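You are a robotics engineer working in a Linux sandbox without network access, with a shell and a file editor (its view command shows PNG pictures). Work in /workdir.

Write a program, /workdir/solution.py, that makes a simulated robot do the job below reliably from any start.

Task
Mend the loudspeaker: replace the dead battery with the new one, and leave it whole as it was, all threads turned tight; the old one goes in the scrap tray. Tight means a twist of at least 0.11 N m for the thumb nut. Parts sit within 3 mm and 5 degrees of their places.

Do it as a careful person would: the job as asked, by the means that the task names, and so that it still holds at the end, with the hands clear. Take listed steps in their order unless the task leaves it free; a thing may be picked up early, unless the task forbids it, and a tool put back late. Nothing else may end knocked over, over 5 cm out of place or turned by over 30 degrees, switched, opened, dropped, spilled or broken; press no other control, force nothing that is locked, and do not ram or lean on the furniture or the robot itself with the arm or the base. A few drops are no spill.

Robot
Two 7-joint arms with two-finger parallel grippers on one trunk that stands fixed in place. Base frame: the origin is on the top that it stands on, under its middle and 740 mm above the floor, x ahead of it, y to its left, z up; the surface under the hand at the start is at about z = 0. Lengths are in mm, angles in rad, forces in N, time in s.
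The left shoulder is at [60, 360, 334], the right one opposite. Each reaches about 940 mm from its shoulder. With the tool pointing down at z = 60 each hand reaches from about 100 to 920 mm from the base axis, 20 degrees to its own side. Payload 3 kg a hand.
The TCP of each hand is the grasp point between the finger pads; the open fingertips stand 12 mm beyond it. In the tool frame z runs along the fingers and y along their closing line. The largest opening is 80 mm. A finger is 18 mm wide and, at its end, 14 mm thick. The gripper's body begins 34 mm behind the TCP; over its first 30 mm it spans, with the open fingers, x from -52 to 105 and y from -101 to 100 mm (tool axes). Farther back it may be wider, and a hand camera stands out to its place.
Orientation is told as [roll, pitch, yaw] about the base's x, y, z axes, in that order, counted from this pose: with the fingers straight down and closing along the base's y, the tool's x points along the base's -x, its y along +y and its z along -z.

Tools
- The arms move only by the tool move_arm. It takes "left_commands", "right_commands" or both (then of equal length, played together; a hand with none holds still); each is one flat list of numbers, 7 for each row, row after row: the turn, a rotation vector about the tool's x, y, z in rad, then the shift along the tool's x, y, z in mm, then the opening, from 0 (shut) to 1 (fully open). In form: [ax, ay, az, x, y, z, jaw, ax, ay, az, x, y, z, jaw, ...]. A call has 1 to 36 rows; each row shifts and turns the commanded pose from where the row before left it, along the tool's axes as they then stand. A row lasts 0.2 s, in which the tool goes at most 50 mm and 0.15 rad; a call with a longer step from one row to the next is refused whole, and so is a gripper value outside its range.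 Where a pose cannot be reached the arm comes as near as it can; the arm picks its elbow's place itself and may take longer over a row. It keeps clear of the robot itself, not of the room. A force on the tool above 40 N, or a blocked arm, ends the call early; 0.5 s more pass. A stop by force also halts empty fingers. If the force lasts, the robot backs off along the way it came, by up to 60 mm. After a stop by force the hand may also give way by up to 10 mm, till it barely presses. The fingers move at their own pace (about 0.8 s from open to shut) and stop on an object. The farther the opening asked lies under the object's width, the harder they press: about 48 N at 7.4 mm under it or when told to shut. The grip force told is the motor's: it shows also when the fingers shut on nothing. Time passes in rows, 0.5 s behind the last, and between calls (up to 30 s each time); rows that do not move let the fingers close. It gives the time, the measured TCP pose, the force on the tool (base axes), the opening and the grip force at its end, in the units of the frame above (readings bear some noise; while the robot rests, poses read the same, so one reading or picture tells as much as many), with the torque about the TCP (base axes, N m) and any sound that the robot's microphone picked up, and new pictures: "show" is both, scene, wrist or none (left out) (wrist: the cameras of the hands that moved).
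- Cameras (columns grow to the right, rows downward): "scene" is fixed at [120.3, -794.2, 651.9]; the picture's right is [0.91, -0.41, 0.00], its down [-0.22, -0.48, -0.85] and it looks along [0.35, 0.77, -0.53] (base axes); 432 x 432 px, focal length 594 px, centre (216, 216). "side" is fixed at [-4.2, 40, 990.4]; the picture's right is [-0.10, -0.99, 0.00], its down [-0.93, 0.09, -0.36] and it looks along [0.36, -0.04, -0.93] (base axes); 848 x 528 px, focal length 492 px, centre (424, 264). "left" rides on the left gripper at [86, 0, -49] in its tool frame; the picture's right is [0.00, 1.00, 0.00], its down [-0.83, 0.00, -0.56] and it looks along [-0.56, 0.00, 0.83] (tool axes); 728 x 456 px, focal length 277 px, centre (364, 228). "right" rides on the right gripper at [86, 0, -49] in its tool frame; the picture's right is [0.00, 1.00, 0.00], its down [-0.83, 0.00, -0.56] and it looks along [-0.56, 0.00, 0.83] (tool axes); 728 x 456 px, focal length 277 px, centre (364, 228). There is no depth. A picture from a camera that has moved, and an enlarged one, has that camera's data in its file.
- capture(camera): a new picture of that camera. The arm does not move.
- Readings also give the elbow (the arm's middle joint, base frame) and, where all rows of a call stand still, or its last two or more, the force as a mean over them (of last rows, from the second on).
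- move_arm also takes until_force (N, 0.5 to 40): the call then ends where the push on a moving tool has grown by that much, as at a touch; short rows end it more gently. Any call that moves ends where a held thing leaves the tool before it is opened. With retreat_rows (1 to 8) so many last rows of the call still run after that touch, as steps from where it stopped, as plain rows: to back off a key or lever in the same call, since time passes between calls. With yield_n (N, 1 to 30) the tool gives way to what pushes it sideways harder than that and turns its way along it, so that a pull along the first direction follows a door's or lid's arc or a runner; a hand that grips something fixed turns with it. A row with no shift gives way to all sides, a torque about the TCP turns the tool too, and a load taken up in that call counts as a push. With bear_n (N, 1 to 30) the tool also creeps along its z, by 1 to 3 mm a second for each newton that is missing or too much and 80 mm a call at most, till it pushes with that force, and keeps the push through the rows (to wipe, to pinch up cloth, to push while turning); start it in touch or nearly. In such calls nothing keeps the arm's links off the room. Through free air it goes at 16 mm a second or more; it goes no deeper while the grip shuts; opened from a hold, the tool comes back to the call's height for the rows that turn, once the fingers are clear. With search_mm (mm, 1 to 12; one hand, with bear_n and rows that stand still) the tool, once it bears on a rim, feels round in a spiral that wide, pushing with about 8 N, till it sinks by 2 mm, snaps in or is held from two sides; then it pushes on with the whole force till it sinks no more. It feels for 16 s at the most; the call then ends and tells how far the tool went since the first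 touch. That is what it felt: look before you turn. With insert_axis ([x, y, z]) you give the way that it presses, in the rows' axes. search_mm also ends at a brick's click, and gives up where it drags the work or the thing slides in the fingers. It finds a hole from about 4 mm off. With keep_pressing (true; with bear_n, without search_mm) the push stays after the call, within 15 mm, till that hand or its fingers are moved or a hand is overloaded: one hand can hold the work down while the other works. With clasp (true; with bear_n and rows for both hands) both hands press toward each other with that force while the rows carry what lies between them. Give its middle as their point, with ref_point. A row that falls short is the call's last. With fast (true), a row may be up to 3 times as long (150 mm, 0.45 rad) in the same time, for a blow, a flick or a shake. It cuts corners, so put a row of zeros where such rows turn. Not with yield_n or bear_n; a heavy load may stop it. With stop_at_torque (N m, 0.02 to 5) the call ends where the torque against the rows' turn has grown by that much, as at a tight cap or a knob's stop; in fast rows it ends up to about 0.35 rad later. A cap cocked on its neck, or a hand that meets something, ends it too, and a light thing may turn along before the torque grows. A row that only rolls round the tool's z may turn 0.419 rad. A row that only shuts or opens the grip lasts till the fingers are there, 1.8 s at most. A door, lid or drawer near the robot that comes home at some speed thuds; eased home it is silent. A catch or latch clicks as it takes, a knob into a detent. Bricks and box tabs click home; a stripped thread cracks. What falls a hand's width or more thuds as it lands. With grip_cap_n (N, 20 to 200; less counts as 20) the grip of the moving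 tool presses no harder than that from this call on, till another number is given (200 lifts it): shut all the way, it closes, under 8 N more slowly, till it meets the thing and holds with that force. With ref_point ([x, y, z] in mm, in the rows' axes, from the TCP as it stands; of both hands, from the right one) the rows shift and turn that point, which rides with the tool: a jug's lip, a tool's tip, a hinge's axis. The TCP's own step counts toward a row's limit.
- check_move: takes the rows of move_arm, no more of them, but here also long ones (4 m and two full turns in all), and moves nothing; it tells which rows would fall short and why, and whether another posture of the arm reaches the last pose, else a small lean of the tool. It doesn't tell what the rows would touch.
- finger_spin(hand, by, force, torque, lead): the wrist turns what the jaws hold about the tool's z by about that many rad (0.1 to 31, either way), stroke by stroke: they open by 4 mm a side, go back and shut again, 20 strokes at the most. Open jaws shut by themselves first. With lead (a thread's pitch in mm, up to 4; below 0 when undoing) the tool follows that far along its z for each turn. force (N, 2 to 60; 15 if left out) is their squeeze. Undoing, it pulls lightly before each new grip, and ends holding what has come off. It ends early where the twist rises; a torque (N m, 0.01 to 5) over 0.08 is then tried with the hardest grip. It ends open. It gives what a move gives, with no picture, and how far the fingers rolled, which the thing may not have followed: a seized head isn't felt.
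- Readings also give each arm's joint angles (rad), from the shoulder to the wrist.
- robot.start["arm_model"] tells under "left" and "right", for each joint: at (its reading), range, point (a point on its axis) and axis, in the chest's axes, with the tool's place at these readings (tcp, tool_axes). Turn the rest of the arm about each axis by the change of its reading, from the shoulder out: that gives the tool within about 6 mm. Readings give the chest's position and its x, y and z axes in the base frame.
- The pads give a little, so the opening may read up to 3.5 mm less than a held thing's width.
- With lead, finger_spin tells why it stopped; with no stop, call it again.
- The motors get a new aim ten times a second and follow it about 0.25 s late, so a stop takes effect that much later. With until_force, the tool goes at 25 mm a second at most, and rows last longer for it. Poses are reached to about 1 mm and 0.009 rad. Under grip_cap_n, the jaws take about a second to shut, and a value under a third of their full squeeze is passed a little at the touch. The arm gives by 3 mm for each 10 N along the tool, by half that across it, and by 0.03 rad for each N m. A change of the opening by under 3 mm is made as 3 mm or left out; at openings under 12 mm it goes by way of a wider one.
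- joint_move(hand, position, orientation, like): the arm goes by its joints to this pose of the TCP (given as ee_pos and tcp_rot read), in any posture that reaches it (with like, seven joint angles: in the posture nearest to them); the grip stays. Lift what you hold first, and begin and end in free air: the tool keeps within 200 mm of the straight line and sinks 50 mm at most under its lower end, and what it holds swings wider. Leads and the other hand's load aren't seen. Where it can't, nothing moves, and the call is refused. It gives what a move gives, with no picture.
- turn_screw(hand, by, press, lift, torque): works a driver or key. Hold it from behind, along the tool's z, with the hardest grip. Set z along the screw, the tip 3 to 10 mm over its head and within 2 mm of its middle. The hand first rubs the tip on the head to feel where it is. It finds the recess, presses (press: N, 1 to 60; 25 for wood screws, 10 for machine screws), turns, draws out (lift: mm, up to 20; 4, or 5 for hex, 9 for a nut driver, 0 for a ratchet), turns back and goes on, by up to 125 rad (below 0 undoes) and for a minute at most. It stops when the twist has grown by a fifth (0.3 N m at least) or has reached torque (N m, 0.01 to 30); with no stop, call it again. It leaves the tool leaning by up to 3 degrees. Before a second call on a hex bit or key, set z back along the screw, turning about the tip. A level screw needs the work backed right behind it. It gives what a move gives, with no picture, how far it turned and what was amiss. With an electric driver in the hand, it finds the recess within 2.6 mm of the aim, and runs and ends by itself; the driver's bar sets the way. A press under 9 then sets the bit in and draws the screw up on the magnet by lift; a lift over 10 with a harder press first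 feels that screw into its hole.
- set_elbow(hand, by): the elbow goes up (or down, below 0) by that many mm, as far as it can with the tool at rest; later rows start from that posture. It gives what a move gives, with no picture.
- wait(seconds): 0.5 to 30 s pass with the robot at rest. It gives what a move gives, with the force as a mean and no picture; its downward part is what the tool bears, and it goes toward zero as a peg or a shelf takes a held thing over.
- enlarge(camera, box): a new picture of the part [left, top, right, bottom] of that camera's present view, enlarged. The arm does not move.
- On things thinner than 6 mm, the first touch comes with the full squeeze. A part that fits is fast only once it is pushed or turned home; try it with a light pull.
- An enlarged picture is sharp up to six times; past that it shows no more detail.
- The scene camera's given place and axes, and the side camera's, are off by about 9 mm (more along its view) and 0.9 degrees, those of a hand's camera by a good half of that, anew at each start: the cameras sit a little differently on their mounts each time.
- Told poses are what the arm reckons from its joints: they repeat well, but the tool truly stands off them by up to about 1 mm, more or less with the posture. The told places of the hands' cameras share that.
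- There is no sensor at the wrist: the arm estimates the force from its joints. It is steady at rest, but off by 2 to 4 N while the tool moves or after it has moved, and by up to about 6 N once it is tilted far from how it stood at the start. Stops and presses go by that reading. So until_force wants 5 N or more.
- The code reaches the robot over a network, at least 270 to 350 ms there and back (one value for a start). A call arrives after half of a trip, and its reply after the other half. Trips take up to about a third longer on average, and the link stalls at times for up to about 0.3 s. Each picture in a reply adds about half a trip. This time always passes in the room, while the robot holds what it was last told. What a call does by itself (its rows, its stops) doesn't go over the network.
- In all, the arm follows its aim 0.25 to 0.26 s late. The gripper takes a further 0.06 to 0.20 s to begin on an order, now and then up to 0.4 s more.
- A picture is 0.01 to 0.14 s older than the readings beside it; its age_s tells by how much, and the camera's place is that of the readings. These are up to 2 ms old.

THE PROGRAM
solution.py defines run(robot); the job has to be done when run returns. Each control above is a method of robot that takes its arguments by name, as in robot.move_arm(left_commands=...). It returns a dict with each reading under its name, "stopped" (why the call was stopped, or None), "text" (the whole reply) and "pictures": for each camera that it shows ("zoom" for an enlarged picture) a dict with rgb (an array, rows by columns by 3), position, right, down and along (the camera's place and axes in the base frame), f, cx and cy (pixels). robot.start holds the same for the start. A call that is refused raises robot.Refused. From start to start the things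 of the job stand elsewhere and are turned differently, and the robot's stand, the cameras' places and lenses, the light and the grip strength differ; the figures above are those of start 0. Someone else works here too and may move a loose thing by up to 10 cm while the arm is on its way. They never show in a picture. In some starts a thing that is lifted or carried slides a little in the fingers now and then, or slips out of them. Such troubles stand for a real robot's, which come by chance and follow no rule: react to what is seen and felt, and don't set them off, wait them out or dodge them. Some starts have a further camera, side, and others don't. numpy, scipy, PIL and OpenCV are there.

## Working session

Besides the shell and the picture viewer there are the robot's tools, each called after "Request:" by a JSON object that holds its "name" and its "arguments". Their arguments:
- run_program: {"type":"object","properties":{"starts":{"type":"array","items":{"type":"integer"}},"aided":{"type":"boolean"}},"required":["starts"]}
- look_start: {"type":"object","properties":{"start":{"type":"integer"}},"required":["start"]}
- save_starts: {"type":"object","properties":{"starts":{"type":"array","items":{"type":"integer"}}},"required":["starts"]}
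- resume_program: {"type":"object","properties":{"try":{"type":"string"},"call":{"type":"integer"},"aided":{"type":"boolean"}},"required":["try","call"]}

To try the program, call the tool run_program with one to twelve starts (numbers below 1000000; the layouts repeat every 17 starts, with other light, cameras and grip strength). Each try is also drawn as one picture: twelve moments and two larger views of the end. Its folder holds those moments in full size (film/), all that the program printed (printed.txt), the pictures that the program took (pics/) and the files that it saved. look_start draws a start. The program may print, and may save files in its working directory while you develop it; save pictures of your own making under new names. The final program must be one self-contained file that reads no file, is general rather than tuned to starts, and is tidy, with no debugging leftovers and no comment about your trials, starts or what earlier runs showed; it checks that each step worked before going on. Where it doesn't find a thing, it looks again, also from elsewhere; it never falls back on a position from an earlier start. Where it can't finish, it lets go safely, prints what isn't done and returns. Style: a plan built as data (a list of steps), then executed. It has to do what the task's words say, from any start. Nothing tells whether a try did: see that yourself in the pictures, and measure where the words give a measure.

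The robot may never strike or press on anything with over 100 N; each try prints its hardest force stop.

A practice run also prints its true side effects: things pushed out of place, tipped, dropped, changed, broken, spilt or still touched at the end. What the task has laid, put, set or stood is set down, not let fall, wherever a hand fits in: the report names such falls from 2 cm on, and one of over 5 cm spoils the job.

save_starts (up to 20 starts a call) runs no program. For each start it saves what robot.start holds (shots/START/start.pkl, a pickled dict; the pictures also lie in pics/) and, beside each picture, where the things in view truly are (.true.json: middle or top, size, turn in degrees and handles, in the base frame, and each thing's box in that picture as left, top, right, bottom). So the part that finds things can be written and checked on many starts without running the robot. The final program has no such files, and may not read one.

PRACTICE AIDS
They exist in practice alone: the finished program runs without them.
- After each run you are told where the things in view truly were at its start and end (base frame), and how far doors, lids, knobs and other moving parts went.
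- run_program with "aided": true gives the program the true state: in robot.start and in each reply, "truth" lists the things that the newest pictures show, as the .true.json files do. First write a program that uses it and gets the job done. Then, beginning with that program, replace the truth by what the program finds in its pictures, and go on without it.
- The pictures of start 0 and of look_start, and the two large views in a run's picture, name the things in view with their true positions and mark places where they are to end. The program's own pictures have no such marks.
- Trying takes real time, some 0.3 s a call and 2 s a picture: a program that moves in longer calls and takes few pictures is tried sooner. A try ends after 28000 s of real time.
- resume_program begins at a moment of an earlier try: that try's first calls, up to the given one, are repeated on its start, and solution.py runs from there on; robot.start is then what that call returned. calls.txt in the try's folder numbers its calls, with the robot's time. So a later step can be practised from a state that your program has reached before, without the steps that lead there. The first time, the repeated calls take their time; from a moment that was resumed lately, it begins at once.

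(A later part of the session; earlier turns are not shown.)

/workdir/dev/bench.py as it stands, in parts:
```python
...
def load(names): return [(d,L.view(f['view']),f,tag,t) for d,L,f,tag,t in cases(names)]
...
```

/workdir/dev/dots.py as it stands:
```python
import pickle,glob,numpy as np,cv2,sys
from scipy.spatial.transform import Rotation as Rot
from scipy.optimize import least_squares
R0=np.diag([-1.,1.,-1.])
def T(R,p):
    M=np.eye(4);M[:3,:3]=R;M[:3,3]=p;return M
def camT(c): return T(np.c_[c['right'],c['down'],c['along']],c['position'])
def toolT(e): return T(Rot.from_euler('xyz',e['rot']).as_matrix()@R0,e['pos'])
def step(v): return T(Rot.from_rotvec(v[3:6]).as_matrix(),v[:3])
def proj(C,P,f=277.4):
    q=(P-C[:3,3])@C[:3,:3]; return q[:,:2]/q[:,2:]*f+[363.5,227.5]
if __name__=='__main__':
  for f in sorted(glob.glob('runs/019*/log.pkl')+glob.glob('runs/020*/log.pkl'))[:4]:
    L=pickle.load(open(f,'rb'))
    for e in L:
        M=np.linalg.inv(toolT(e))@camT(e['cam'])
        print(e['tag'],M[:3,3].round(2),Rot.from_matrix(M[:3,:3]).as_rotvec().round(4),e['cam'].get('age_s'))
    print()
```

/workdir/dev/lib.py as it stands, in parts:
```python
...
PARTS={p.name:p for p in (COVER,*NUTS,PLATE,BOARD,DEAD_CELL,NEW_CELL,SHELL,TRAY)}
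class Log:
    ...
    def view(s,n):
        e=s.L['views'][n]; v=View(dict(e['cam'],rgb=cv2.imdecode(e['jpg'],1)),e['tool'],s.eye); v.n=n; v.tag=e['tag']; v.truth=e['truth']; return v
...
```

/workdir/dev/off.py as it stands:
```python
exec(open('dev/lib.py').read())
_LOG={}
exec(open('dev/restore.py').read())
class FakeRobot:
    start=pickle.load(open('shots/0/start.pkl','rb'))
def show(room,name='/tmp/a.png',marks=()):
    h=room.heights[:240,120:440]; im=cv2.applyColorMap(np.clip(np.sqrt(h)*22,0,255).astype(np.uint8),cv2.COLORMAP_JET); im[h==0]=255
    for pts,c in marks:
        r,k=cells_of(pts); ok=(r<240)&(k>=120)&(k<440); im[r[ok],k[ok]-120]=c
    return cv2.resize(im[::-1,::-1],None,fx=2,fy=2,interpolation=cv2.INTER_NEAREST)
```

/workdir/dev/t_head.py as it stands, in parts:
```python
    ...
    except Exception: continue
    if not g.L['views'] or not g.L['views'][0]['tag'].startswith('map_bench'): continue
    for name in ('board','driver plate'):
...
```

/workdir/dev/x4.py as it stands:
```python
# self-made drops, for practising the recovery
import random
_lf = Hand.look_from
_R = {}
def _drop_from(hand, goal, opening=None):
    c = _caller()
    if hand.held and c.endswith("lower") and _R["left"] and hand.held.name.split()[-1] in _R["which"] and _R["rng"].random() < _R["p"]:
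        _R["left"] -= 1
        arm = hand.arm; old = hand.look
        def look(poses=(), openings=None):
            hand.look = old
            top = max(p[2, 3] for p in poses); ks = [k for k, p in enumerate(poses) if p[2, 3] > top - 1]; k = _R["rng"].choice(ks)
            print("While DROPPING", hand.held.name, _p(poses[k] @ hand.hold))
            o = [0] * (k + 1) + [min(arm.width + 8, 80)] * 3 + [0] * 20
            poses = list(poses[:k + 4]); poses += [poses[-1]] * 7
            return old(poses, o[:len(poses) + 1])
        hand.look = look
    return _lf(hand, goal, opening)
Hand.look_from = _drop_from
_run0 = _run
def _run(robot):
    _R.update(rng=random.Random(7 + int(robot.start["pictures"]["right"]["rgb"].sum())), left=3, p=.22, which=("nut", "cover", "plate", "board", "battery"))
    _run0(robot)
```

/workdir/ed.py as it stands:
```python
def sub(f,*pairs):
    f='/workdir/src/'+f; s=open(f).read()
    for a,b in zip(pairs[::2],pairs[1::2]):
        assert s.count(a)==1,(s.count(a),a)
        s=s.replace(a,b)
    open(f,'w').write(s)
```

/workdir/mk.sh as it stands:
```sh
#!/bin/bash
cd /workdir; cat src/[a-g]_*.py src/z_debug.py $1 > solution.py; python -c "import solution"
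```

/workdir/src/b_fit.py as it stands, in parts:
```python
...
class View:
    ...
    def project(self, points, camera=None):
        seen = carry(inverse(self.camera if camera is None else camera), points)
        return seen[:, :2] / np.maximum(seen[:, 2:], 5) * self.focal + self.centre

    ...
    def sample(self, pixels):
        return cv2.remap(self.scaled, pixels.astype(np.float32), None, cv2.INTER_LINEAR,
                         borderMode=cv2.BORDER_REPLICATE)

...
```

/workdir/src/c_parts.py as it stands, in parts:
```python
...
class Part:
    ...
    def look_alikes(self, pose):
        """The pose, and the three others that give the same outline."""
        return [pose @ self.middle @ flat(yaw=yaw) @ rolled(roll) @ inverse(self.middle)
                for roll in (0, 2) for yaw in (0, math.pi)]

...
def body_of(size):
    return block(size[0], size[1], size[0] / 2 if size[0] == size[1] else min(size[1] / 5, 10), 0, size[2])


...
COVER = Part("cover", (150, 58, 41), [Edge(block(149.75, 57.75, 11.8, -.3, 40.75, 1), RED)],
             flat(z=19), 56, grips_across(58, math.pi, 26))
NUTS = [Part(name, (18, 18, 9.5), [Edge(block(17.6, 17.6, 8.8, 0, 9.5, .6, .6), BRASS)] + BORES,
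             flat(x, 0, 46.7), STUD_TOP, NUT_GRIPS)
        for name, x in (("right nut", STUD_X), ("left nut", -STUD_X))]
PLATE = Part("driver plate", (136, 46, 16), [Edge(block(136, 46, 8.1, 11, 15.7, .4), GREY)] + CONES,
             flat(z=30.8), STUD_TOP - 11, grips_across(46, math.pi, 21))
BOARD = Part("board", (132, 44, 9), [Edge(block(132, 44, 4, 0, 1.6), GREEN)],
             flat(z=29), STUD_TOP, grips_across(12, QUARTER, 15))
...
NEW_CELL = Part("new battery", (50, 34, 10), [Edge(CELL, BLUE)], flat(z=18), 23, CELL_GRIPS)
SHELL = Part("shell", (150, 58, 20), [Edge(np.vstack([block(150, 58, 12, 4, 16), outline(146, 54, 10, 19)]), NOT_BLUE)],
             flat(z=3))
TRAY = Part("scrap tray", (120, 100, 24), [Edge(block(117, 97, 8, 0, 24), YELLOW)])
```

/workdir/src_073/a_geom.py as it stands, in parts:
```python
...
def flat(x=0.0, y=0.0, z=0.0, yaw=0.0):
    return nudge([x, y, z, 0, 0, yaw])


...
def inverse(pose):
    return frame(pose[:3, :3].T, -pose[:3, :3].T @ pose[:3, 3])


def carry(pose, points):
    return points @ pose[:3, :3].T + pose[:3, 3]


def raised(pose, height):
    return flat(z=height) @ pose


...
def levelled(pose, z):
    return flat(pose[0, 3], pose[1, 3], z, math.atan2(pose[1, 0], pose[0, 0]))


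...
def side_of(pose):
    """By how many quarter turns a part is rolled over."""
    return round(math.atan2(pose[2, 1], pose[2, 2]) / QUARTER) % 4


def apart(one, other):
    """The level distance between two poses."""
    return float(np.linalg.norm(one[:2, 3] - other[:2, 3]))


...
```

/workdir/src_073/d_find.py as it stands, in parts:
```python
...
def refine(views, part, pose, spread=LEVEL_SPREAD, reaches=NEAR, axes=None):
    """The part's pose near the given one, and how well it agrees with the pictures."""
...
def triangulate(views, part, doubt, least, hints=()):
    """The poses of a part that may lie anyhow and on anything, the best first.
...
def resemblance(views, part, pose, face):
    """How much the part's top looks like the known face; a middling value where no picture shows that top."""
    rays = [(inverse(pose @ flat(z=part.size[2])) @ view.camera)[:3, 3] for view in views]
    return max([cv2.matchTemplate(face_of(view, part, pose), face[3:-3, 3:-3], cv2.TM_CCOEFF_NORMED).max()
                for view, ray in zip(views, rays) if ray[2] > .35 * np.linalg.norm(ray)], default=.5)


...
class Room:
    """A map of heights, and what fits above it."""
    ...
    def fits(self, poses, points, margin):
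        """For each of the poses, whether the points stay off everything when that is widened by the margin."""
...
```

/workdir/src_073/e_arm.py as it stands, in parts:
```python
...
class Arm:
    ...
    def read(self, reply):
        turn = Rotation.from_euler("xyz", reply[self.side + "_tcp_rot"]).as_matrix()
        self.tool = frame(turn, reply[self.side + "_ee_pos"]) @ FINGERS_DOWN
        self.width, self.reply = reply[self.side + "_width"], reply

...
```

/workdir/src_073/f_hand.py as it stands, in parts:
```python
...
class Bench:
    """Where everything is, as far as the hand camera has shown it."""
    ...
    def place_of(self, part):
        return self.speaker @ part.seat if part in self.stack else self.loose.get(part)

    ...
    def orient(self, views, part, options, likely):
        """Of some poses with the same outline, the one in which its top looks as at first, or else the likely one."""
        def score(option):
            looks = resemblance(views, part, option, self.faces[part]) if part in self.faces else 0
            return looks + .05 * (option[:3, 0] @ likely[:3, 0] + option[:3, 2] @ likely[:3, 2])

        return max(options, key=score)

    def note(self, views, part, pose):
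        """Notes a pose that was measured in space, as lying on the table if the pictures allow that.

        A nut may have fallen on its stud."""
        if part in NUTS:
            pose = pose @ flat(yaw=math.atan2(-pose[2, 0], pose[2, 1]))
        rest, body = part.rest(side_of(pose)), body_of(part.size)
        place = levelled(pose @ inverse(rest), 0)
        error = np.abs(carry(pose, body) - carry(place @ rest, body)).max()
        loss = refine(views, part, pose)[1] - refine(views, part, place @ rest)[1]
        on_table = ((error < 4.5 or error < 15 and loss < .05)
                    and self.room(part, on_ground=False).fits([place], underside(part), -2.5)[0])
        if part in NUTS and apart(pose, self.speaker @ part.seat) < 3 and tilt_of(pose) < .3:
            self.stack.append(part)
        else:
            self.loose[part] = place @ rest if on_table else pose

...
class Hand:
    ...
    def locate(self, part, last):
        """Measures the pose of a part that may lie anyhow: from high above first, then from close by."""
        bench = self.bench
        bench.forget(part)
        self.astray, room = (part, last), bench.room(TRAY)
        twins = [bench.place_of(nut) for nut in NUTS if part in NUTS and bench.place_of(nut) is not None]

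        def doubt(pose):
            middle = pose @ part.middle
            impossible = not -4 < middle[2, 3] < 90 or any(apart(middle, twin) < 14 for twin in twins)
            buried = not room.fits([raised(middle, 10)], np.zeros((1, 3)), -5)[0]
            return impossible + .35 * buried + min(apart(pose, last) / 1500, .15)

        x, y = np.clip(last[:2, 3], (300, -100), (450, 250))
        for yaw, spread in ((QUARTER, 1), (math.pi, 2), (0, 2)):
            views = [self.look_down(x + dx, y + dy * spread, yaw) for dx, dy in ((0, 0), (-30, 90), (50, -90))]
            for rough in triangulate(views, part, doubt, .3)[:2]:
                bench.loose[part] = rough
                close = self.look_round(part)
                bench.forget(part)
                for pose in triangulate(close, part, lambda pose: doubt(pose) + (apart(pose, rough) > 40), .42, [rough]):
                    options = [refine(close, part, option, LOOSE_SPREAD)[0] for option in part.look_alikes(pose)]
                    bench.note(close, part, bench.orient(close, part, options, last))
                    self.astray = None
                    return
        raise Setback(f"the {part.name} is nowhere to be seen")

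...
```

```bash
cd /workdir; sed -i "s/not g.L\['views'\]\[0\]\['tag'\].startswith('map_bench')/'map_bench' not in g.L['views'][0]['tag']/" dev/t_head.py; time python3 dev/t_head.py | cut -c1-150
```

```text
266
driver plate 044_start68 81 1 [0.74 0.72] cam [ 88.   8. 134.] ref [ 89.   6. 134.]
driver plate 044_start77 42 1 [0.7  0.68] cam [ 80.   3. 128.] ref [ 80.   3. 127.]
driver plate 044_start77 72 1 [0.69 0.68] cam [ 79.   2. 128.] ref [ 80.   3. 127.]
driver plate 044_start79 55 1 [0.68 0.65] cam [-117.  -32.  127.] ref [ 83.   2. 133.]
driver plate 044_start79 57 1 [0.71 0.72] cam [-49. -32. 126.] ref [ 83.   2. 133.]
driver plate 044_start79 84 1 [0.71 0.67] cam [ 83. -27. 125.] ref [ 83.   2. 133.]
driver plate 044_start79 85 1 [0.73 0.7 ] cam [ 83. -27. 125.] ref [ 83.   2. 133.]
driver plate 044_start79 88 1 [0.71 0.71] cam [-83. -33. 127.] ref [ 83.   2. 133.]
driver plate 044_start79 89 1 [0.7 0.7] cam [-83. -32. 128.] ref [ 83.   2. 133.]
driver plate 044_start79 92 1 [0.72 0.73] cam [-49. -32. 127.] ref [ 83.   2. 133.]
driver plate 044_start79 93 1 [0.72 0.73] cam [-49. -32. 127.] ref [ 83.   2. 133.]
driver plate 044_start79 96 1 [0.59 0.63] cam [-61. -32. 102.] ref [ 83.   2. 133.]
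driver plate 044_start79 97 1 [0.59 0.63] cam [-61. -32. 102.] ref [ 83.   2. 133.]
driver plate 044_start79 100 1 [0.71 0.67] cam [ 98. -27. 152.] ref [ 83.   2. 133.]
driver plate 044_start79 101 1 [0.71 0.67] cam [ 98. -28. 152.] ref [ 83.   2. 133.]
driver plate 044_start79 104 1 [0.73 0.67] cam [ 64. -28. 151.] ref [ 83.   2. 133.]
driver plate 044_start79 105 1 [0.72 0.67] cam [ 64. -28. 151.] ref [ 83.   2. 133.]
driver plate 044_start79 108 1 [0.76 0.76] cam [ 72. -28. 168.] ref [ 83.   2. 133.]
driver plate 044_start79 109 1 [0.76 0.76] cam [ 73. -28. 168.] ref [ 83.   2. 133.]
driver plate 044_start79 112 1 [0.63 0.66] cam [ 97. -28. 168.] ref [ 83.   2. 133.]
driver plate 044_start79 113 1 [0.63 0.66] cam [ 97. -28. 168.] ref [ 83.   2. 133.]
driver plate 044_start80 36 1 [0.71 0.66] cam [ 83.  -1. 121.] ref [ 84.  -3. 121.]
driver plate 044_start80 82 1 [0.71 0.67] cam [ 85.  -2. 119.] ref [ 84.  -3. 121.]
driver plate 044_start81 49 1 [0.74 0.71] cam [116.   2. 129.] ref [ 83.   2. 127.]
driver plate 044_start81 86 1 [0.74 0.71] cam [117.   2. 130.] ref [ 83.   2. 127.]
driver plate 044_start81 90 1 [0.71 0.69] cam [ 82.   2. 126.] ref [ 83.   2. 127.]
driver plate 057_start99 60 1 [0.73 0.69] cam [ 84.  -6. 129.] ref [ 83.  -6. 128.]
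board 058_start101 50 3 [0.4  0.65] cam [ 81.  -4. 132.] ref [ -5. -83. 116.]
driver plate 058_start101 39 3 [0.72 0.73] cam [ 82.  11. 146.] ref [ 82.  -4. 122.]
driver plate 058_start101 42 1 [0.66 0.68] cam [-48.   4. 124.] ref [ 82.  -4. 122.]
driver plate 058_start101 119 1 [0.67 0.69] cam [-49.   3. 124.] ref [ 82.  -4. 122.]
driver plate 058_start101 123 1 [0.64 0.62] cam [ 83.  -4. 123.] ref [ 82.  -4. 122.]
board 058_start73 38 3 [0.61 0.58] cam [ 10.   1. 155.] ref [ -3. -82. 116.]
driver plate 058_start73 87 1 [0.61 0.59] cam [ 82.  -3. 123.] ref [ 82.  -3. 123.]
driver plate 058_start79 50 3 [0.78 0.76] cam [ 82. -40. 150.] ref [ 82.   1. 133.]
driver plate 058_start79 57 3 [0.73 0.71] cam [ 81.   1. 155.] ref [ 82.   1. 133.]
driver plate 058_start79 60 1 [0.72 0.71] cam [ 83.   2. 136.] ref [ 82.   1. 133.]
driver plate 058_start79 64 1 [0.72 0.7 ] cam [ 82.   1. 133.] ref [ 82.   1. 133.]
driver plate 058_start79 91 1 [0.71 0.71] cam [ 82.   1. 134.] ref [ 82.   1. 133.]
driver plate 058_start81 44 3 [0.84 0.81] cam [ 83.   2. 150.] ref [ 84.   2. 127.]
driver plate 058_start81 47 1 [0.85 0.8 ] cam [ 83.   2. 126.] ref [ 84.   2. 127.]
driver plate 058_start81 51 1 [0.71 0.68] cam [ 83.   3. 127.] ref [ 84.   2. 127.]
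driver plate 058_start81 83 1 [0.7  0.68] cam [ 82.   3. 127.] ref [ 84.   2. 127.]
driver plate 058_start94 63 1 [0.73 0.71] cam [ 91.   1. 133.] ref [ 91.   1. 134.]
driver plate 058_start94 69 3 [0.84 0.81] cam [ 91.   0. 158.] ref [ 91.   1. 134.]
driver plate 058_start94 72 1 [0.83 0.8 ] cam [ 91.   1. 134.] ref [ 91.   1. 134.]
driver plate 058_start94 99 1 [0.68 0.67] cam [ 90.   0. 134.] ref [ 91.   1. 134.]
driver plate 058_start99 66 1 [0.74 0.71] cam [ 86.  -7. 129.] ref [ 84.  -6. 130.]
driver plate 059_start100 45 3 [0.72 0.71] cam [ -3. -88. 148.] ref [ 87.  -4. 126.]
driver plate 059_start100 48 1 [0.68 0.66] cam [ 88.  -3. 126.] ref [ 87.  -4. 126.]
driver plate 059_start100 75 1 [0.68 0.66] cam [ 88.  -2. 125.] ref [ 87.  -4. 126.]
driver plate 059_start85 119 1 [0.72 0.7 ] cam [ 86.   4. 129.] ref [ 87.   3. 130.]
driver plate 059_start86 33 3 [0.78 0.75] cam [ 81.  33. 152.] ref [ 81.  -3. 132.]
driver plate 059_start86 36 1 [0.64 0.6 ] cam [-46.   3. 135.] ref [ 81.  -3. 132.]
driver plate 059_start86 42 3 [0.75 0.73] cam [ 36.  75. 156.] ref [ 81.  -3. 132.]
driver plate 059_start86 45 1 [0.53 0.53] cam [-24.   2. 134.] ref [ 81.  -3. 132.]
driver plate 059_start86 72 1 [0.52 0.52] cam [-24.   4. 134.] ref [ 81.  -3. 132.]
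driver plate 059_start86 76 1 [0.74 0.74] cam [ 83.  -3. 132.] ref [ 81.  -3. 132.]
driver plate 059_start87 60 1 [0.71 0.69] cam [ 80.   4. 127.] ref [ 81.   4. 127.]
driver plate 059_start87 87 1 [0.72 0.7 ] cam [ 79.   3. 128.] ref [ 81.   4. 127.]
board 059_start89 76 1 [0.08 0.06] cam [ -6. -89. 122.] ref [  1. -90. 122.]
board 059_start89 79 1 [0.36 0.75] cam [-12.  90. 121.] ref [  1. -90. 122.]
board 059_start89 80 1 [0.37 0.76] cam [ -3.  90. 123.] ref [  1. -90. 122.]
driver plate 059_start89 39 3 [0.73 0.73] cam [ 89.   3. 150.] ref [ 91.   1. 127.]
driver plate 059_start89 42 1 [0.75 0.75] cam [148.   3. 131.] ref [ 91.   1. 127.]
driver plate 059_start89 48 3 [0.74 0.74] cam [ 90.   0. 150.] ref [ 91.   1. 127.]
driver plate 059_start89 51 1 [0.75 0.75] cam [148.   3. 131.] ref [ 91.   1. 127.]
driver plate 059_start89 55 1 [0.74 0.73] cam [ 91.   1. 128.] ref [ 91.   1. 127.]
driver plate 059_start89 86 1 [0.73 0.73] cam [ 91.   3. 128.] ref [ 91.   1. 127.]
driver plate 059_start89 92 3 [0.73 0.73] cam [ 89.   2. 151.] ref [ 91.   1. 127.]
driver plate 059_start89 96 1 [0.74 0.73] cam [ 90.   2. 128.] ref [ 91.   1. 127.]
driver plate 059_start89 102 3 [0.74 0.73] cam [ 89.   8. 152.] ref [ 91.   1. 127.]
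driver plate 059_start89 106 1 [0.74 0.73] cam [ 90.   3. 128.] ref [ 91.   1. 127.]
driver plate 059_start90 33 3 [0.73 0.71] cam [107.   6. 149.] ref [ 92.  -3. 138.]
driver plate 059_start90 36 1 [0.71 0.72] cam [169.   0. 112.] ref [ 92.  -3. 138.]
driver plate 059_start90 42 3 [0.72 0.7 ] cam [ -0.  92. 160.] ref [ 92.  -3. 138.]
driver plate 059_start90 45 1 [0.69 0.68] cam [ 92.  -2. 138.] ref [ 92.  -3. 138.]
driver plate 059_start90 76 1 [0.72 0.7 ] cam [ 92.  -2. 137.] ref [ 92.  -3. 138.]
driver plate 059_start91 39 3 [0.75 0.72] cam [ 74. -50. 152.] ref [ 90.  -2. 130.]
driver plate 059_start91 42 1 [0.7  0.69] cam [101.  -1. 105.] ref [ 90.  -2. 130.]
driver plate 059_start91 86 1 [0.74 0.71] cam [ 90.  -2. 130.] ref [ 90.  -2. 130.]
driver plate 059_start91 87 1 [0.69 0.67] cam [ 99.  -1. 106.] ref [ 90.  -2. 130.]
driver plate 059_start91 91 1 [0.74 0.7 ] cam [ 89.  -1. 130.] ref [ 90.  -2. 130.]
driver plate 059_start92 108 1 [0.69 0.65] cam [ 81.  -1. 129.] ref [ 81.  -1. 129.]
driver plate 059_start93 56 1 [0.71 0.69] cam [ 87.   3. 131.] ref [ 89.   2. 131.]
driver plate 059_start95 87 1 [0.7  0.66] cam [ 77.  -5. 126.] ref [ 78.  -5. 127.]
driver plate 059_start97 62 1 [0.71 0.66] cam [ 89.  -2. 129.] ref [ 87.  -2. 132.]
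board 067_start101 88 3 [0.48 0.63] cam [ 82.  -8. 133.] ref [ -5. -82. 116.]
driver plate 067_start101 99 1 [0.65 0.64] cam [ 82.  -4. 122.] ref [ 83.  -4. 123.]
driver plate 067_start85 39 3 [0.74 0.73] cam [ 87.   2. 151.] ref [ 87.   1. 129.]
driver plate 067_start85 42 1 [0.73 0.72] cam [ 88.   2. 129.] ref [ 87.   1. 129.]
driver plate 067_start85 82 1 [0.73 0.72] cam [ 87.   4. 129.] ref [ 87.   1. 129.]
driver plate 067_start86 33 3 [0.73 0.71] cam [ 82.   1. 154.] ref [ 82.  -3. 131.]
driver plate 067_start86 36 1 [0.73 0.72] cam [141.  -4. 134.] ref [ 82.  -3. 131.]
driver plate 067_start86 42 3 [0.74 0.72] cam [ 82.   7. 155.] ref [ 82.  -3. 131.]
driver plate 067_start86 45 1 [0.74 0.74] cam [140.  -4. 133.] ref [ 82.  -3. 131.]
driver plate 067_start86 51 3 [0.74 0.72] cam [  3.   6. 178.] ref [ 82.  -3. 131.]
driver plate 067_start86 54 1 [0.68 0.69] cam [-49.   4. 134.] ref [ 82.  -3. 131.]
driver plate 067_start86 81 1 [0.68 0.7 ] cam [-48.   4. 134.] ref [ 82.  -3. 131.]
driver plate 067_start86 82 1 [0.74 0.72] cam [ 82.  -3. 132.] ref [ 82.  -3. 131.]
driver plate 067_start88 39 3 [0.74 0.73] cam [ 81.  -6. 149.] ref [ 82.  -8. 127.]
driver plate 067_start88 42 1 [0.72 0.7 ] cam [ 82.  -6. 129.] ref [ 82.  -8. 127.]
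driver plate 067_start88 83 1 [0.71 0.69] cam [ 80.  -6. 127.] ref [ 82.  -8. 127.]
driver plate 067_start92 109 1 [0.71 0.67] cam [ 82.  -0. 129.] ref [ 81.  -1. 129.]
driver plate 067_start93 40 3 [0.71 0.7 ] cam [ 87.  -8. 154.] ref [ 89.   2. 132.]
driver plate 067_start93 43 1 [0.69 0.66] cam [ 54.   2. 133.] ref [ 89.   2. 132.]
driver plate 067_start93 47 1 [0.63 0.59] cam [ 89.   3. 131.] ref [ 89.   2. 132.]
driver plate 067_start93 73 1 [0.63 0.58] cam [ 89.   6. 132.] ref [ 89.   2. 132.]
driver plate 067_start96 33 3 [0.67 0.65] cam [ 90.   0. 153.] ref [ 90.  -0. 130.]
driver plate 067_start96 36 1 [0.69 0.68] cam [149.   1. 133.] ref [ 90.  -0. 130.]
driver plate 067_start96 40 1 [0.62 0.58] cam [ 91.   1. 130.] ref [ 90.  -0. 130.]
driver plate 067_start96 88 1 [0.62 0.58] cam [ 92.   3. 130.] ref [ 90.  -0. 130.]
board 067_start98 44 3 [0.63 0.52] cam [  5.   2. 175.] ref [  2. -90. 134.]
driver plate 067_start98 74 1 [0.71 0.7 ] cam [ 86.   2. 140.] ref [ 89.   1. 140.]
driver plate 067_start99 85 1 [0.72 0.7 ] cam [ 84.  -6. 129.] ref [ 84.  -7. 129.]
board 074_start102 38 3 [0.55 0.7 ] cam [108.  31. 116.] ref [  2. -87. 121.]
board 074_start102 42 1 [0.49 0.75] cam [  7.  83. 143.] ref [  2. -87. 121.]
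board 074_start102 44 1 [0.5  0.76] cam [  7.  83. 142.] ref [  2. -87. 121.]
board 074_start102 46 1 [0.5  0.76] cam [  7.  83. 142.] ref [  2. -87. 121.]
board 074_start102 49 1 [0.49 0.74] cam [  8.  83. 143.] ref [  2. -87. 121.]
board 074_start102 51 1 [0.48 0.75] cam [  7.  83. 143.] ref [  2. -87. 121.]
board 074_start102 53 1 [0.49 0.77] cam [  7.  83. 143.] ref [  2. -87. 121.]
board 074_start102 56 1 [0.48 0.77] cam [  7.  83. 143.] ref [  2. -87. 121.]
board 074_start102 58 1 [0.5  0.73] cam [  8.  83. 142.] ref [  2. -87. 121.]
board 074_start102 60 1 [0.5  0.74] cam [  8.  83. 142.] ref [  2. -87. 121.]
board 074_start102 63 1 [0.49 0.77] cam [  7.  84. 142.] ref [  2. -87. 121.]
board 074_start102 65 1 [0.5  0.74] cam [  6.  83. 143.] ref [  2. -87. 121.]
board 074_start102 67 1 [0.49 0.74] cam [  7.  83. 143.] ref [  2. -87. 121.]
board 074_start102 70 1 [0.49 0.76] cam [  7.  82. 142.] ref [  2. -87. 121.]
board 074_start102 72 1 [0.48 0.76] cam [  7.  83. 142.] ref [  2. -87. 121.]
board 074_start102 74 1 [0.48 0.75] cam [  7.  82. 143.] ref [  2. -87. 121.]
board 074_start102 77 1 [0.51 0.73] cam [  7.  82. 143.] ref [  2. -87. 121.]
board 074_start102 79 1 [0.49 0.75] cam [  8.  82. 141.] ref [  2. -87. 121.]
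board 074_start102 81 1 [0.5  0.74] cam [  8.  83. 142.] ref [  2. -87. 121.]
board 074_start102 84 1 [0.5  0.74] cam [  7.  82. 143.] ref [  2. -87. 121.]
board 074_start102 86 1 [0.48 0.75] cam [  8.  82. 142.] ref [  2. -87. 121.]
board 074_start102 88 1 [0.49 0.76] cam [  7.  82. 142.] ref [  2. -87. 121.]
board 074_start102 91 1 [0.5  0.78] cam [  8.  83. 142.] ref [  2. -87. 121.]
board 074_start102 93 1 [0.48 0.75] cam [  8.  84. 142.] ref [  2. -87. 121.]
board 074_start102 95 1 [0.49 0.77] cam [  7.  83. 142.] ref [  2. -87. 121.]
board 074_start102 98 1 [0.48 0.76] cam [  8.  82. 143.] ref [  2. -87. 121.]
board 074_start102 100 1 [0.49 0.77] cam [  8.  83. 143.] ref [  2. -87. 121.]
board 074_start102 102 1 [0.5  0.74] cam [  8.  83. 142.] ref [  2. -87. 121.]
board 074_start102 105 1 [0.5  0.74] cam [  8.  83. 143.] ref [  2. -87. 121.]
board 074_start102 107 1 [0.49 0.76] cam [  7.  83. 142.] ref [  2. -87. 121.]
board 074_start102 109 1 [0.49 0.76] cam [  7.  83. 142.] ref [  2. -87. 121.]
board 074_start102 112 1 [0.49 0.78] cam [  7.  83. 142.] ref [  2. -87. 121.]
board 074_start102 114 1 [0.49 0.74] cam [  7.  83. 143.] ref [  2. -87. 121.]
board 074_start102 116 1 [0.5  0.77] cam [  8.  83. 143.] ref [  2. -87. 121.]
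board 074_start103 159 3 [0.51 0.5 ] cam [ 73. -84. 124.] ref [ -5. -88. 125.]
board 074_start103 170 3 [0.42 0.63] cam [ 76. -49. 140.] ref [ -5. -88. 125.]
board 074_start103 173 1 [0.34 0.75] cam [  7.  87. 127.] ref [ -5. -88. 125.]
driver plate 074_start103 179 1 [0.7  0.69] cam [ 87.  -5. 133.] ref [ 88.  -7. 132.]
driver plate 074_start104 75 1 [0.72 0.69] cam [ 86.   3. 133.] ref [ 89.   2. 132.]
driver plate 074_start105 73 1 [0.73 0.69] cam [ 88.  -3. 131.] ref [ 87.  -3. 130.]
driver plate 074_start106 57 1 [0.72 0.7 ] cam [ 87.   5. 121.] ref [ 85.   4. 122.]
driver plate 074_start107 85 1 [0.58 0.54] cam [ 85.   0. 133.] ref [ 84.  -1. 132.]
driver plate 074_start108 201 1 [0.71 0.68] cam [ 91.   4. 139.] ref [ 90.   3. 139.]
driver plate 074_start109 82 1 [0.72 0.72] cam [ 84.   2. 128.] ref [ 83.   2. 129.]
driver plate 074_start110 72 1 [0.7  0.69] cam [ 84.   1. 132.] ref [ 88.  -0. 133.]
driver plate 074_start111 39 3 [0.83 0.79] cam [ 88.  -1. 159.] ref [ 87.  -3. 136.]
driver plate 074_start111 42 1 [0.84 0.8 ] cam [ 89.  -2. 138.] ref [ 87.  -3. 136.]
driver plate 074_start111 46 1 [0.71 0.69] cam [ 88.  -2. 136.] ref [ 87.  -3. 136.]
driver plate 074_start111 77 1 [0.73 0.71] cam [ 87.  -1. 136.] ref [ 87.  -3. 136.]
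driver plate 074_start112 33 3 [0.73 0.69] cam [ 84.  -1. 159.] ref [ 84.  -1. 136.]
driver plate 074_start112 36 1 [0.75 0.72] cam [118.  -0. 138.] ref [ 84.  -1. 136.]
driver plate 074_start112 40 1 [0.75 0.72] cam [ 84.  -0. 135.] ref [ 84.  -1. 136.]
driver plate 074_start112 71 1 [0.74 0.71] cam [ 84.  -1. 136.] ref [ 84.  -1. 136.]
driver plate 074_start113 78 1 [0.63 0.61] cam [ 88.   6. 129.] ref [ 89.   5. 128.]
real	0m16.661s
user	0m15.328s
sys	0m1.491s
```

```bash
cd /workdir; cat > /tmp/t.py <<'EOF'
exec(open('dev/lib.py').read())
OUT=[o for o in pickle.load(open('/tmp/head.pkl','rb')) if o[0]=='board']
def raw(view, part, pose,k=4):
    x, y = np.meshgrid(*[np.linspace(-1, 1, int(k * size)) * (size / 2 +1) for size in part.size[:2]])
    points = carry(pose, np.c_[x.ravel(), y.ravel(), np.full(x.size, part.edges[0].points[:, 2].max())])
    return np.clip(view.sample(view.project(points).reshape(*x.shape, 2))*200,0,255).astype(np.uint8)[...,::-1]
rows=[]
for run,ns in (('074_start103',(159,173)),('059_start89',(76,79)),('074_start102',(41,42)),('058_start101',(50,53)),('067_start98',(44,47))):
    g=Log(run); E=[o for o in OUT if o[1]==run]; r=[raw(g.view(E[0][2]),BOARD,E[0][3])]
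    for n in ns:
        e=min(E,key=lambda e:abs(e[4]-n)); r.append(raw(g.view(e[4]),BOARD,e[6][0]))
    rows.append(np.hstack(r))
cv2.imwrite('v/a.png',np.vstack(rows))
EOF
python3 /tmp/t.py
```

```text
(no output)
```

View /workdir/v/a.png

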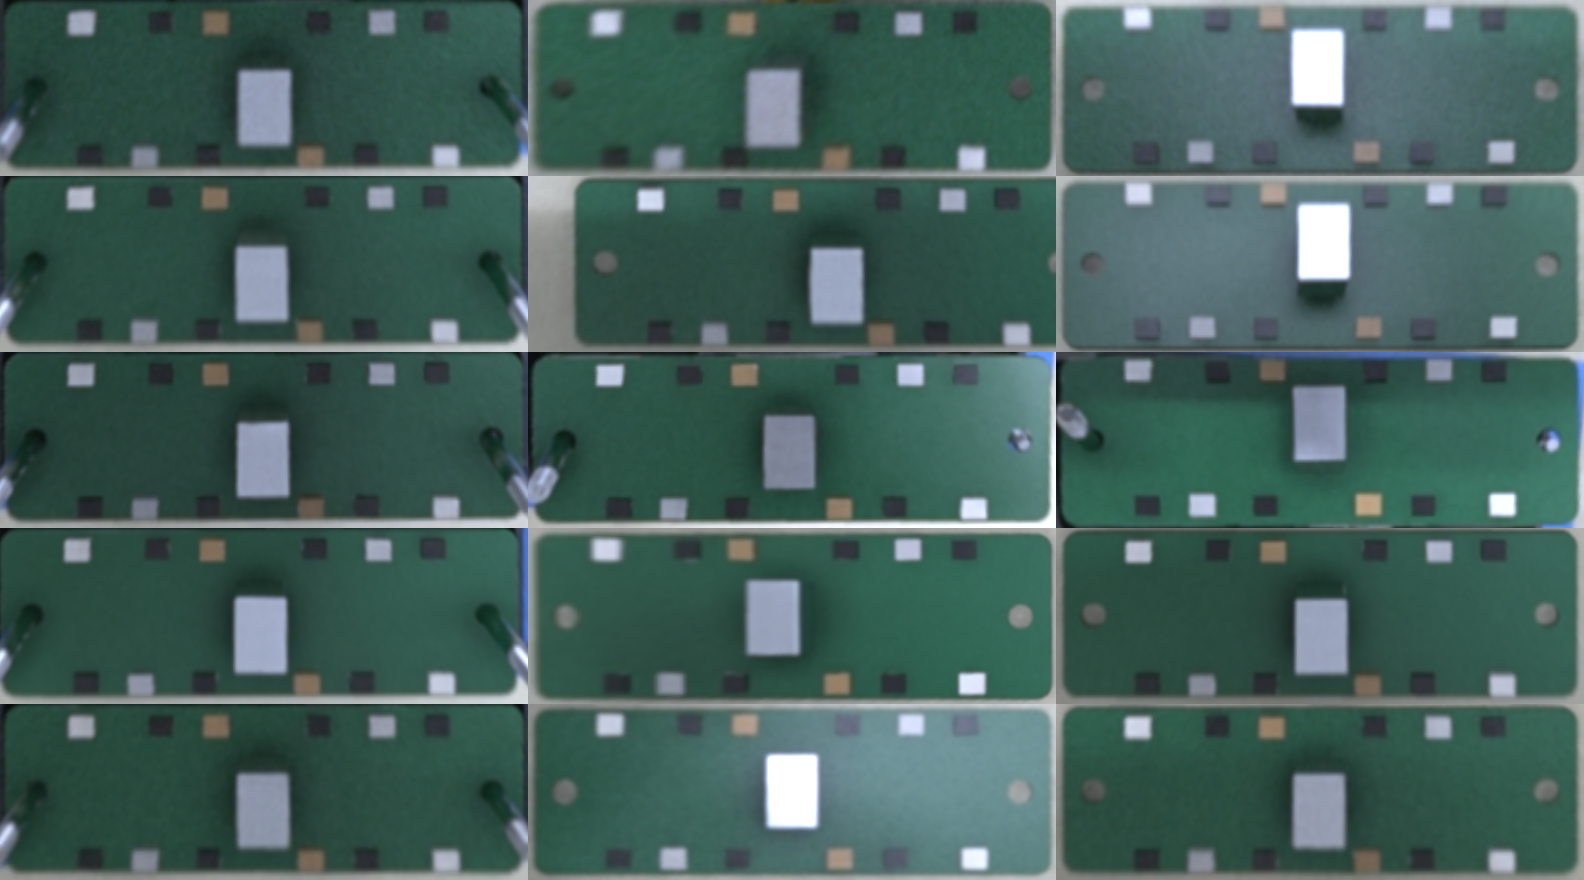

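```bash
cd /workdir; cat > /tmp/t.py <<'EOF'
exec(open('dev/lib.py').read())
def raw(view, part, pose,k=4):
    x, y = np.meshgrid(*[np.linspace(-1, 1, int(k * size)) * (size / 2 +1) for size in part.size[:2]])
    points = carry(pose, np.c_[x.ravel(), y.ravel(), np.full(x.size, part.edges[0].points[:, 2].max())])
    return np.clip(view.sample(view.project(points).reshape(*x.shape, 2))*230,0,255).astype(np.uint8)[...,::-1]
rows=[]
for run in ('074_start104','074_start105'):
    g=Log(run); r=[]
    for P in (COVER,PLATE):
        f=[f for f in g.fits if f['part']==P.name and f['tag'].endswith('inspect_speaker')][0]; im=raw(g.view(f['view']),P,f['pose']); r.append(cv2.resize(im,(700,260)))
    rows.append(np.hstack(r))
cv2.imwrite('v/a.png',np.vstack(rows))
EOF
python3 /tmp/t.py
```

```text
(no output)
```

View /workdir/v/a.png

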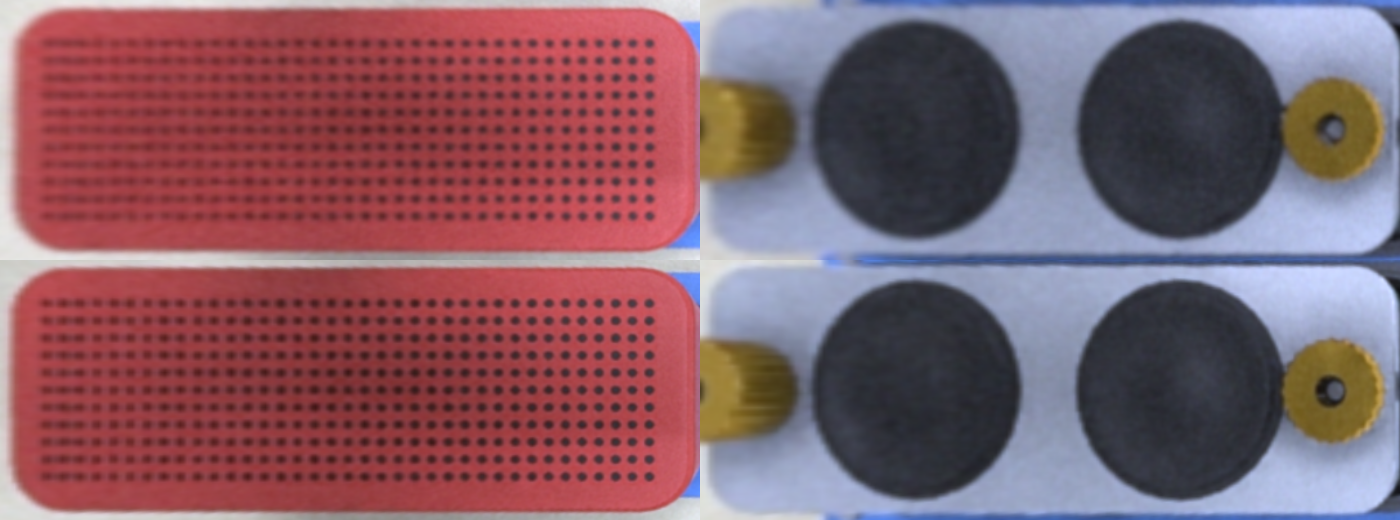

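```bash
cd /workdir; cat > _e.py <<'EOF'
from ed import sub
sub('f_hand.py', '''        """Of some poses with the same outline, the one in which its top looks as at first, or else the likely one."""
        def score(option):
            looks = resemblance(views, part, option, self.faces[part]) if part in self.faces else 0
''', '''        """Of some poses with the same outline, the one in which its top looks as at first, or else the likely one.

        Only the battery, with its label, looks different after half a turn."""
        def score(option):
            headings = [option] if part is NEW_CELL else part.look_alikes(option)[:2]
            looks = part in self.faces and max(resemblance(views, part, pose, self.faces[part]) for pose in headings)
''', '''    def note(self, views, part, pose):
''', '''    def doubts(self, part, last):
        """A function that tells how unlikely a pose is for a part that has fallen from the last one."""
        room, ground, body = self.room(TRAY), Room(self.ground), body_of(part.size)
        twins = [self.place_of(nut) for nut in NUTS if part in NUTS and self.place_of(nut) is not None]

        def doubt(pose):
            middle, above = pose @ part.middle, np.array([[0, 0, 10.0]])
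            impossible = not -4 < middle[2, 3] < 90 or any(apart(middle, twin) < 14 for twin in twins)
            buried = not room.fits([flat(*middle[:3, 3])], above, -5)[0]
            taken = not ground.fits([flat(*middle[:2, 3], -10)], above, 0)[0]
            sunk = max(-carry(pose, body)[:, 2].min() - 3 - part.size[0] / 20, 0)
            on_edge = side_of(pose) % 2 and part not in NUTS
            return impossible + .35 * buried + .2 * taken + sunk / 25 + .1 * on_edge + min(apart(pose, last) / 1500, .15)

        return doubt

    def note(self, views, part, pose):
''', '''        self.astray, room = (part, last), bench.room(TRAY)
        twins = [bench.place_of(nut) for nut in NUTS if part in NUTS and bench.place_of(nut) is not None]

        def doubt(pose):
            middle = pose @ part.middle
            impossible = not -4 < middle[2, 3] < 90 or any(apart(middle, twin) < 14 for twin in twins)
            buried = not room.fits([raised(middle, 10)], np.zeros((1, 3)), -5)[0]
            return impossible + .35 * buried + min(apart(pose, last) / 1500, .15)

''', '''        self.astray, doubt, tried = (part, last), bench.doubts(part, last), []
''', '''            for rough in triangulate(views, part, doubt, .3)[:2]:
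                bench.loose[part] = rough
''', '''            roughs = triangulate(views, part, lambda pose: doubt(pose) + .2 * sum(apart(pose, old) < 25 for old in tried), .3)
            for rough in roughs[:3]:
                tried.append(rough)
                bench.loose[part] = rough
''')
EOF
python3 _e.py; cat > dev/t_tri2.py <<'EOF'
exec(open('dev/off.py').read())
import re
NM={'board':'amplifier board','driver plate':'driver plate','cover':'grille cover','new battery':'new battery','dead battery':'dead battery'}
mode=sys.argv[1]
for d in sorted(sum([glob.glob('runs/'+a+'*') for a in sys.argv[2:]],[])):
    if not os.path.exists(d+'/log.pkl'): continue
    L=Log(d[5:]); txt=open(d+'/out.txt').read(); cnt={}
    sp=[f for f in L.fits if f['tag'].endswith('inspect_speaker') and f['part'] in ('cover','shell','driver plate')]
    if not sp: continue
    for m in re.finditer(r'tri v(\d+) ([a-z ]+?) (\[.*?\]) TRUE (.*)',txt):
        k,part=int(m[1]),PARTS[m[2]]; T=eval(m[4]); V=[L.view(k+i) for i in range(3)]; close='round' in V[0].tag
        if close!=(mode=='close'): continue
        cnt[part]=cnt.get(part,0)+1
        if not T or cnt[part]>4: continue
        b=Bench(); b.ground=L.L['ground'].astype(np.float32); b.speaker=levelled(sp[0]['pose']@inverse(PARTS[sp[0]['part']].seat),0); b.stack=[SHELL]
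        for o in V[0].truth:
            for p in (PLATE,COVER,BOARD,NEW_CELL,TRAY):
                if o['name']==NM.get(p.name,'scrap tray') and p is not part and 'centre' in o: b.loose[p]=flat(*o['centre'][:2],o['foot_top_z'][0]-(11 if 0 else 0),math.radians(o['yaw']))
        cam=V[0].tool@flat(0,0,100 if close else 330)
        t=min(T,key=lambda t:math.dist(t[0][:2],cam[:2,3])+100*(t[0][2]>45))
        if close and math.dist(t[0][:2],cam[:2,3])>45: false=True
        else: false=False
        for o in T:
            if o is not t: b.loose[NUTS[part is NUTS[0]]]=flat(*o[0][:2])
        doubt=b.doubts(part,flat(t[0][0]+30,t[0][1]+30))
        R=triangulate(V,part,doubt,.3); es=[math.dist((q@part.middle)[:2,3],t[0][:2]) for q in R]
        rank=next((i for i,e in enumerate(es) if e<12),-1)
        sc=[round(refine(V,part,q,[1e-4]*6,(4,))[1]-doubt(q),2) for q in R[:3]]
        print(d[5:],k,part.name,'FALSE' if false else '','rank',rank,sc,t[0],'t',t[2],flush=True)
EOF
(python3 dev/t_tri2.py far 058 059 > /tmp/o1 2>&1 & python3 dev/t_tri2.py far 067 074 044 > /tmp/o2 2>&1; wait); cat /tmp/o1 /tmp/o2 | grep -c "rank 0"; cat /tmp/o1 /tmp/o2 | grep -v "rank 0"; cat /tmp/o1 /tmp/o2 | grep "rank 0 .0.[0-4]"
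```

```text
153
058_start94 108 right nut  rank 1 [0.81, 0.81] [295.0, 336.0, 5.0] t 0
059_start88 32 left nut  rank -1 [0.75] [249.0, 55.0, 5.0] t 180
067_start94 41 board  rank 1 [0.73, 0.39, 0.27] [340.0, 129.0, 31.0] t 76
067_start94 50 board  rank -1 [0.31] [340.0, 129.0, 31.0] t 76
074_start103 86 new battery  rank 2 [0.56, 0.58, 0.56] [213.0, 96.0, 7.0] t 6
074_start103 104 new battery  rank 1 [0.54, 0.52, 0.42] [213.0, 96.0, 7.0] t 6
074_start103 112 new battery  rank 2 [0.62, 0.62, 0.57] [213.0, 96.0, 7.0] t 6
074_start108 82 new battery  rank -1 [0.66, 0.59, 0.56] [268.0, 23.0, 7.0] t 5
074_start108 91 new battery  rank 3 [0.61, 0.46, 0.56] [268.0, 23.0, 7.0] t 5
058_start101 25 left nut  rank 0 [0.47, 0.38] [355.0, 95.0, 5.0] t 0
058_start79 25 left nut  rank 0 [0.48, 0.37] [318.0, 189.0, 56.0] t 0
058_start81 92 right nut  rank 0 [0.46, 0.16] [220.0, -40.0, 5.0] t 0
058_start99 18 right nut  rank 0 [0.46, 0.27] [447.0, -191.0, 5.0] t 0
059_start100 31 left nut  rank 0 [0.47, 0.27, 0.16] [189.0, 64.0, 5.0] t 0
059_start85 35 left nut  rank 0 [0.47, 0.14] [333.0, 172.0, 5.0] t 0
059_start88 101 left nut  rank 0 [0.44] [318.0, 72.0, 51.0] t 0
059_start95 28 right nut  rank 0 [0.45, 0.34, 0.29] [399.0, 108.0, 5.0] t 0
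059_start95 41 left nut  rank 0 [0.47, 0.23, 0.32] [399.0, 108.0, 5.0] t 0
044_start77 86 left nut  rank 0 [0.41, 0.42, 0.29] [311.0, -51.0, 5.0] t 0
044_start81 18 right nut  rank 0 [0.47, 0.39] [318.0, 72.0, 56.0] t 0
067_start101 42 left nut  rank 0 [0.46, 0.37, 0.38] [327.0, 122.0, 5.0] t 0
067_start101 122 left nut  rank 0 [0.48, 0.3, 0.19] [190.0, 96.0, 5.0] t 180
067_start85 25 left nut  rank 0 [0.45] [362.0, 171.0, 5.0] t 0
067_start98 25 left nut  rank 0 [0.47, 0.41, 0.29] [220.0, -41.0, 5.0] t 0
074_start103 25 left nut  rank 0 [0.34] [341.0, -174.0, 5.0] t 0
074_start103 32 left nut  rank 0 [0.27, 0.2, 0.35] [341.0, -174.0, 5.0] t 0
074_start103 39 left nut  rank 0 [0.33, 0.15, 0.38] [341.0, -174.0, 5.0] t 0
074_start103 46 left nut  rank 0 [0.37, 0.28, 0.36] [341.0, -174.0, 5.0] t 0
074_start104 24 right nut  rank 0 [0.47] [393.0, 186.0, 5.0] t 0
074_start104 37 left nut  rank 0 [0.47] [393.0, 186.0, 5.0] t 0
074_start109 41 left nut  rank 0 [0.47, 0.38] [398.0, -188.0, 5.0] t 0
074_start110 28 right nut  rank 0 [0.47] [311.0, 176.0, 5.0] t 0
074_start110 86 left nut  rank 0 [0.47] [318.0, -28.0, 51.0] t 0
074_start113 32 right nut  rank 0 [0.47, 0.36] [233.0, 77.0, 5.0] t 0
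```

```bash
cd /workdir; sed -i 's/for old in tried), .3)/for old in tried), .25)/' src/f_hand.py; (python3 dev/t_tri2.py close 058 059 > /tmp/o1 2>&1 & python3 dev/t_tri2.py close 067 074 044 > /tmp/o2 2>&1; wait); cat /tmp/o1 /tmp/o2 | grep -c "rank 0"; cat /tmp/o1 /tmp/o2 | grep -v "rank 0"; cat /tmp/o1 /tmp/o2 | grep "rank 0 .0.[0-4]"
```

```text
149
058_start101 85 new battery FALSE rank -1 [0.4, 0.34, 0.32] [280.0, 179.0, 32.0] t 85
058_start81 65 dead battery  rank 5 [0.72, 0.64, 0.64] [431.0, -49.0, 9.0] t 0
058_start94 111 right nut  rank 1 [0.85, 0.77, 0.26] [219.0, -40.0, 5.0] t 0
059_start88 28 left nut  rank 1 [0.87, 0.74] [249.0, 55.0, 5.0] t 180
059_start90 59 dead battery  rank 1 [0.43, 0.51, 0.44] [265.0, -39.0, 9.0] t 0
059_start97 44 dead battery  rank 1 [0.65, 0.58, 0.56] [275.0, -96.0, 9.0] t 0
044_start73 49 dead battery  rank 1 [0.54, 0.48, 0.41] [267.0, -41.0, 9.0] t 0
044_start81 44 driver plate  rank 1 [0.85, 0.84, 0.39] [325.0, 338.0, 8.0] t 0
067_start94 38 board  rank -1 [0.34] [340.0, 129.0, 31.0] t 76
067_start94 44 board FALSE rank -1 [] [363.0, -790.0, 12.0] t 0
067_start98 56 dead battery  rank 2 [0.43, 0.48, 0.49] [433.0, -49.0, 9.0] t 0
058_start73 50 dead battery  rank 0 [0.49, 0.35, 0.33] [265.0, -35.0, 9.0] t 0
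```

```bash
cd /workdir; ./mk.sh dev/x4.py
```

```text
(no output)
```

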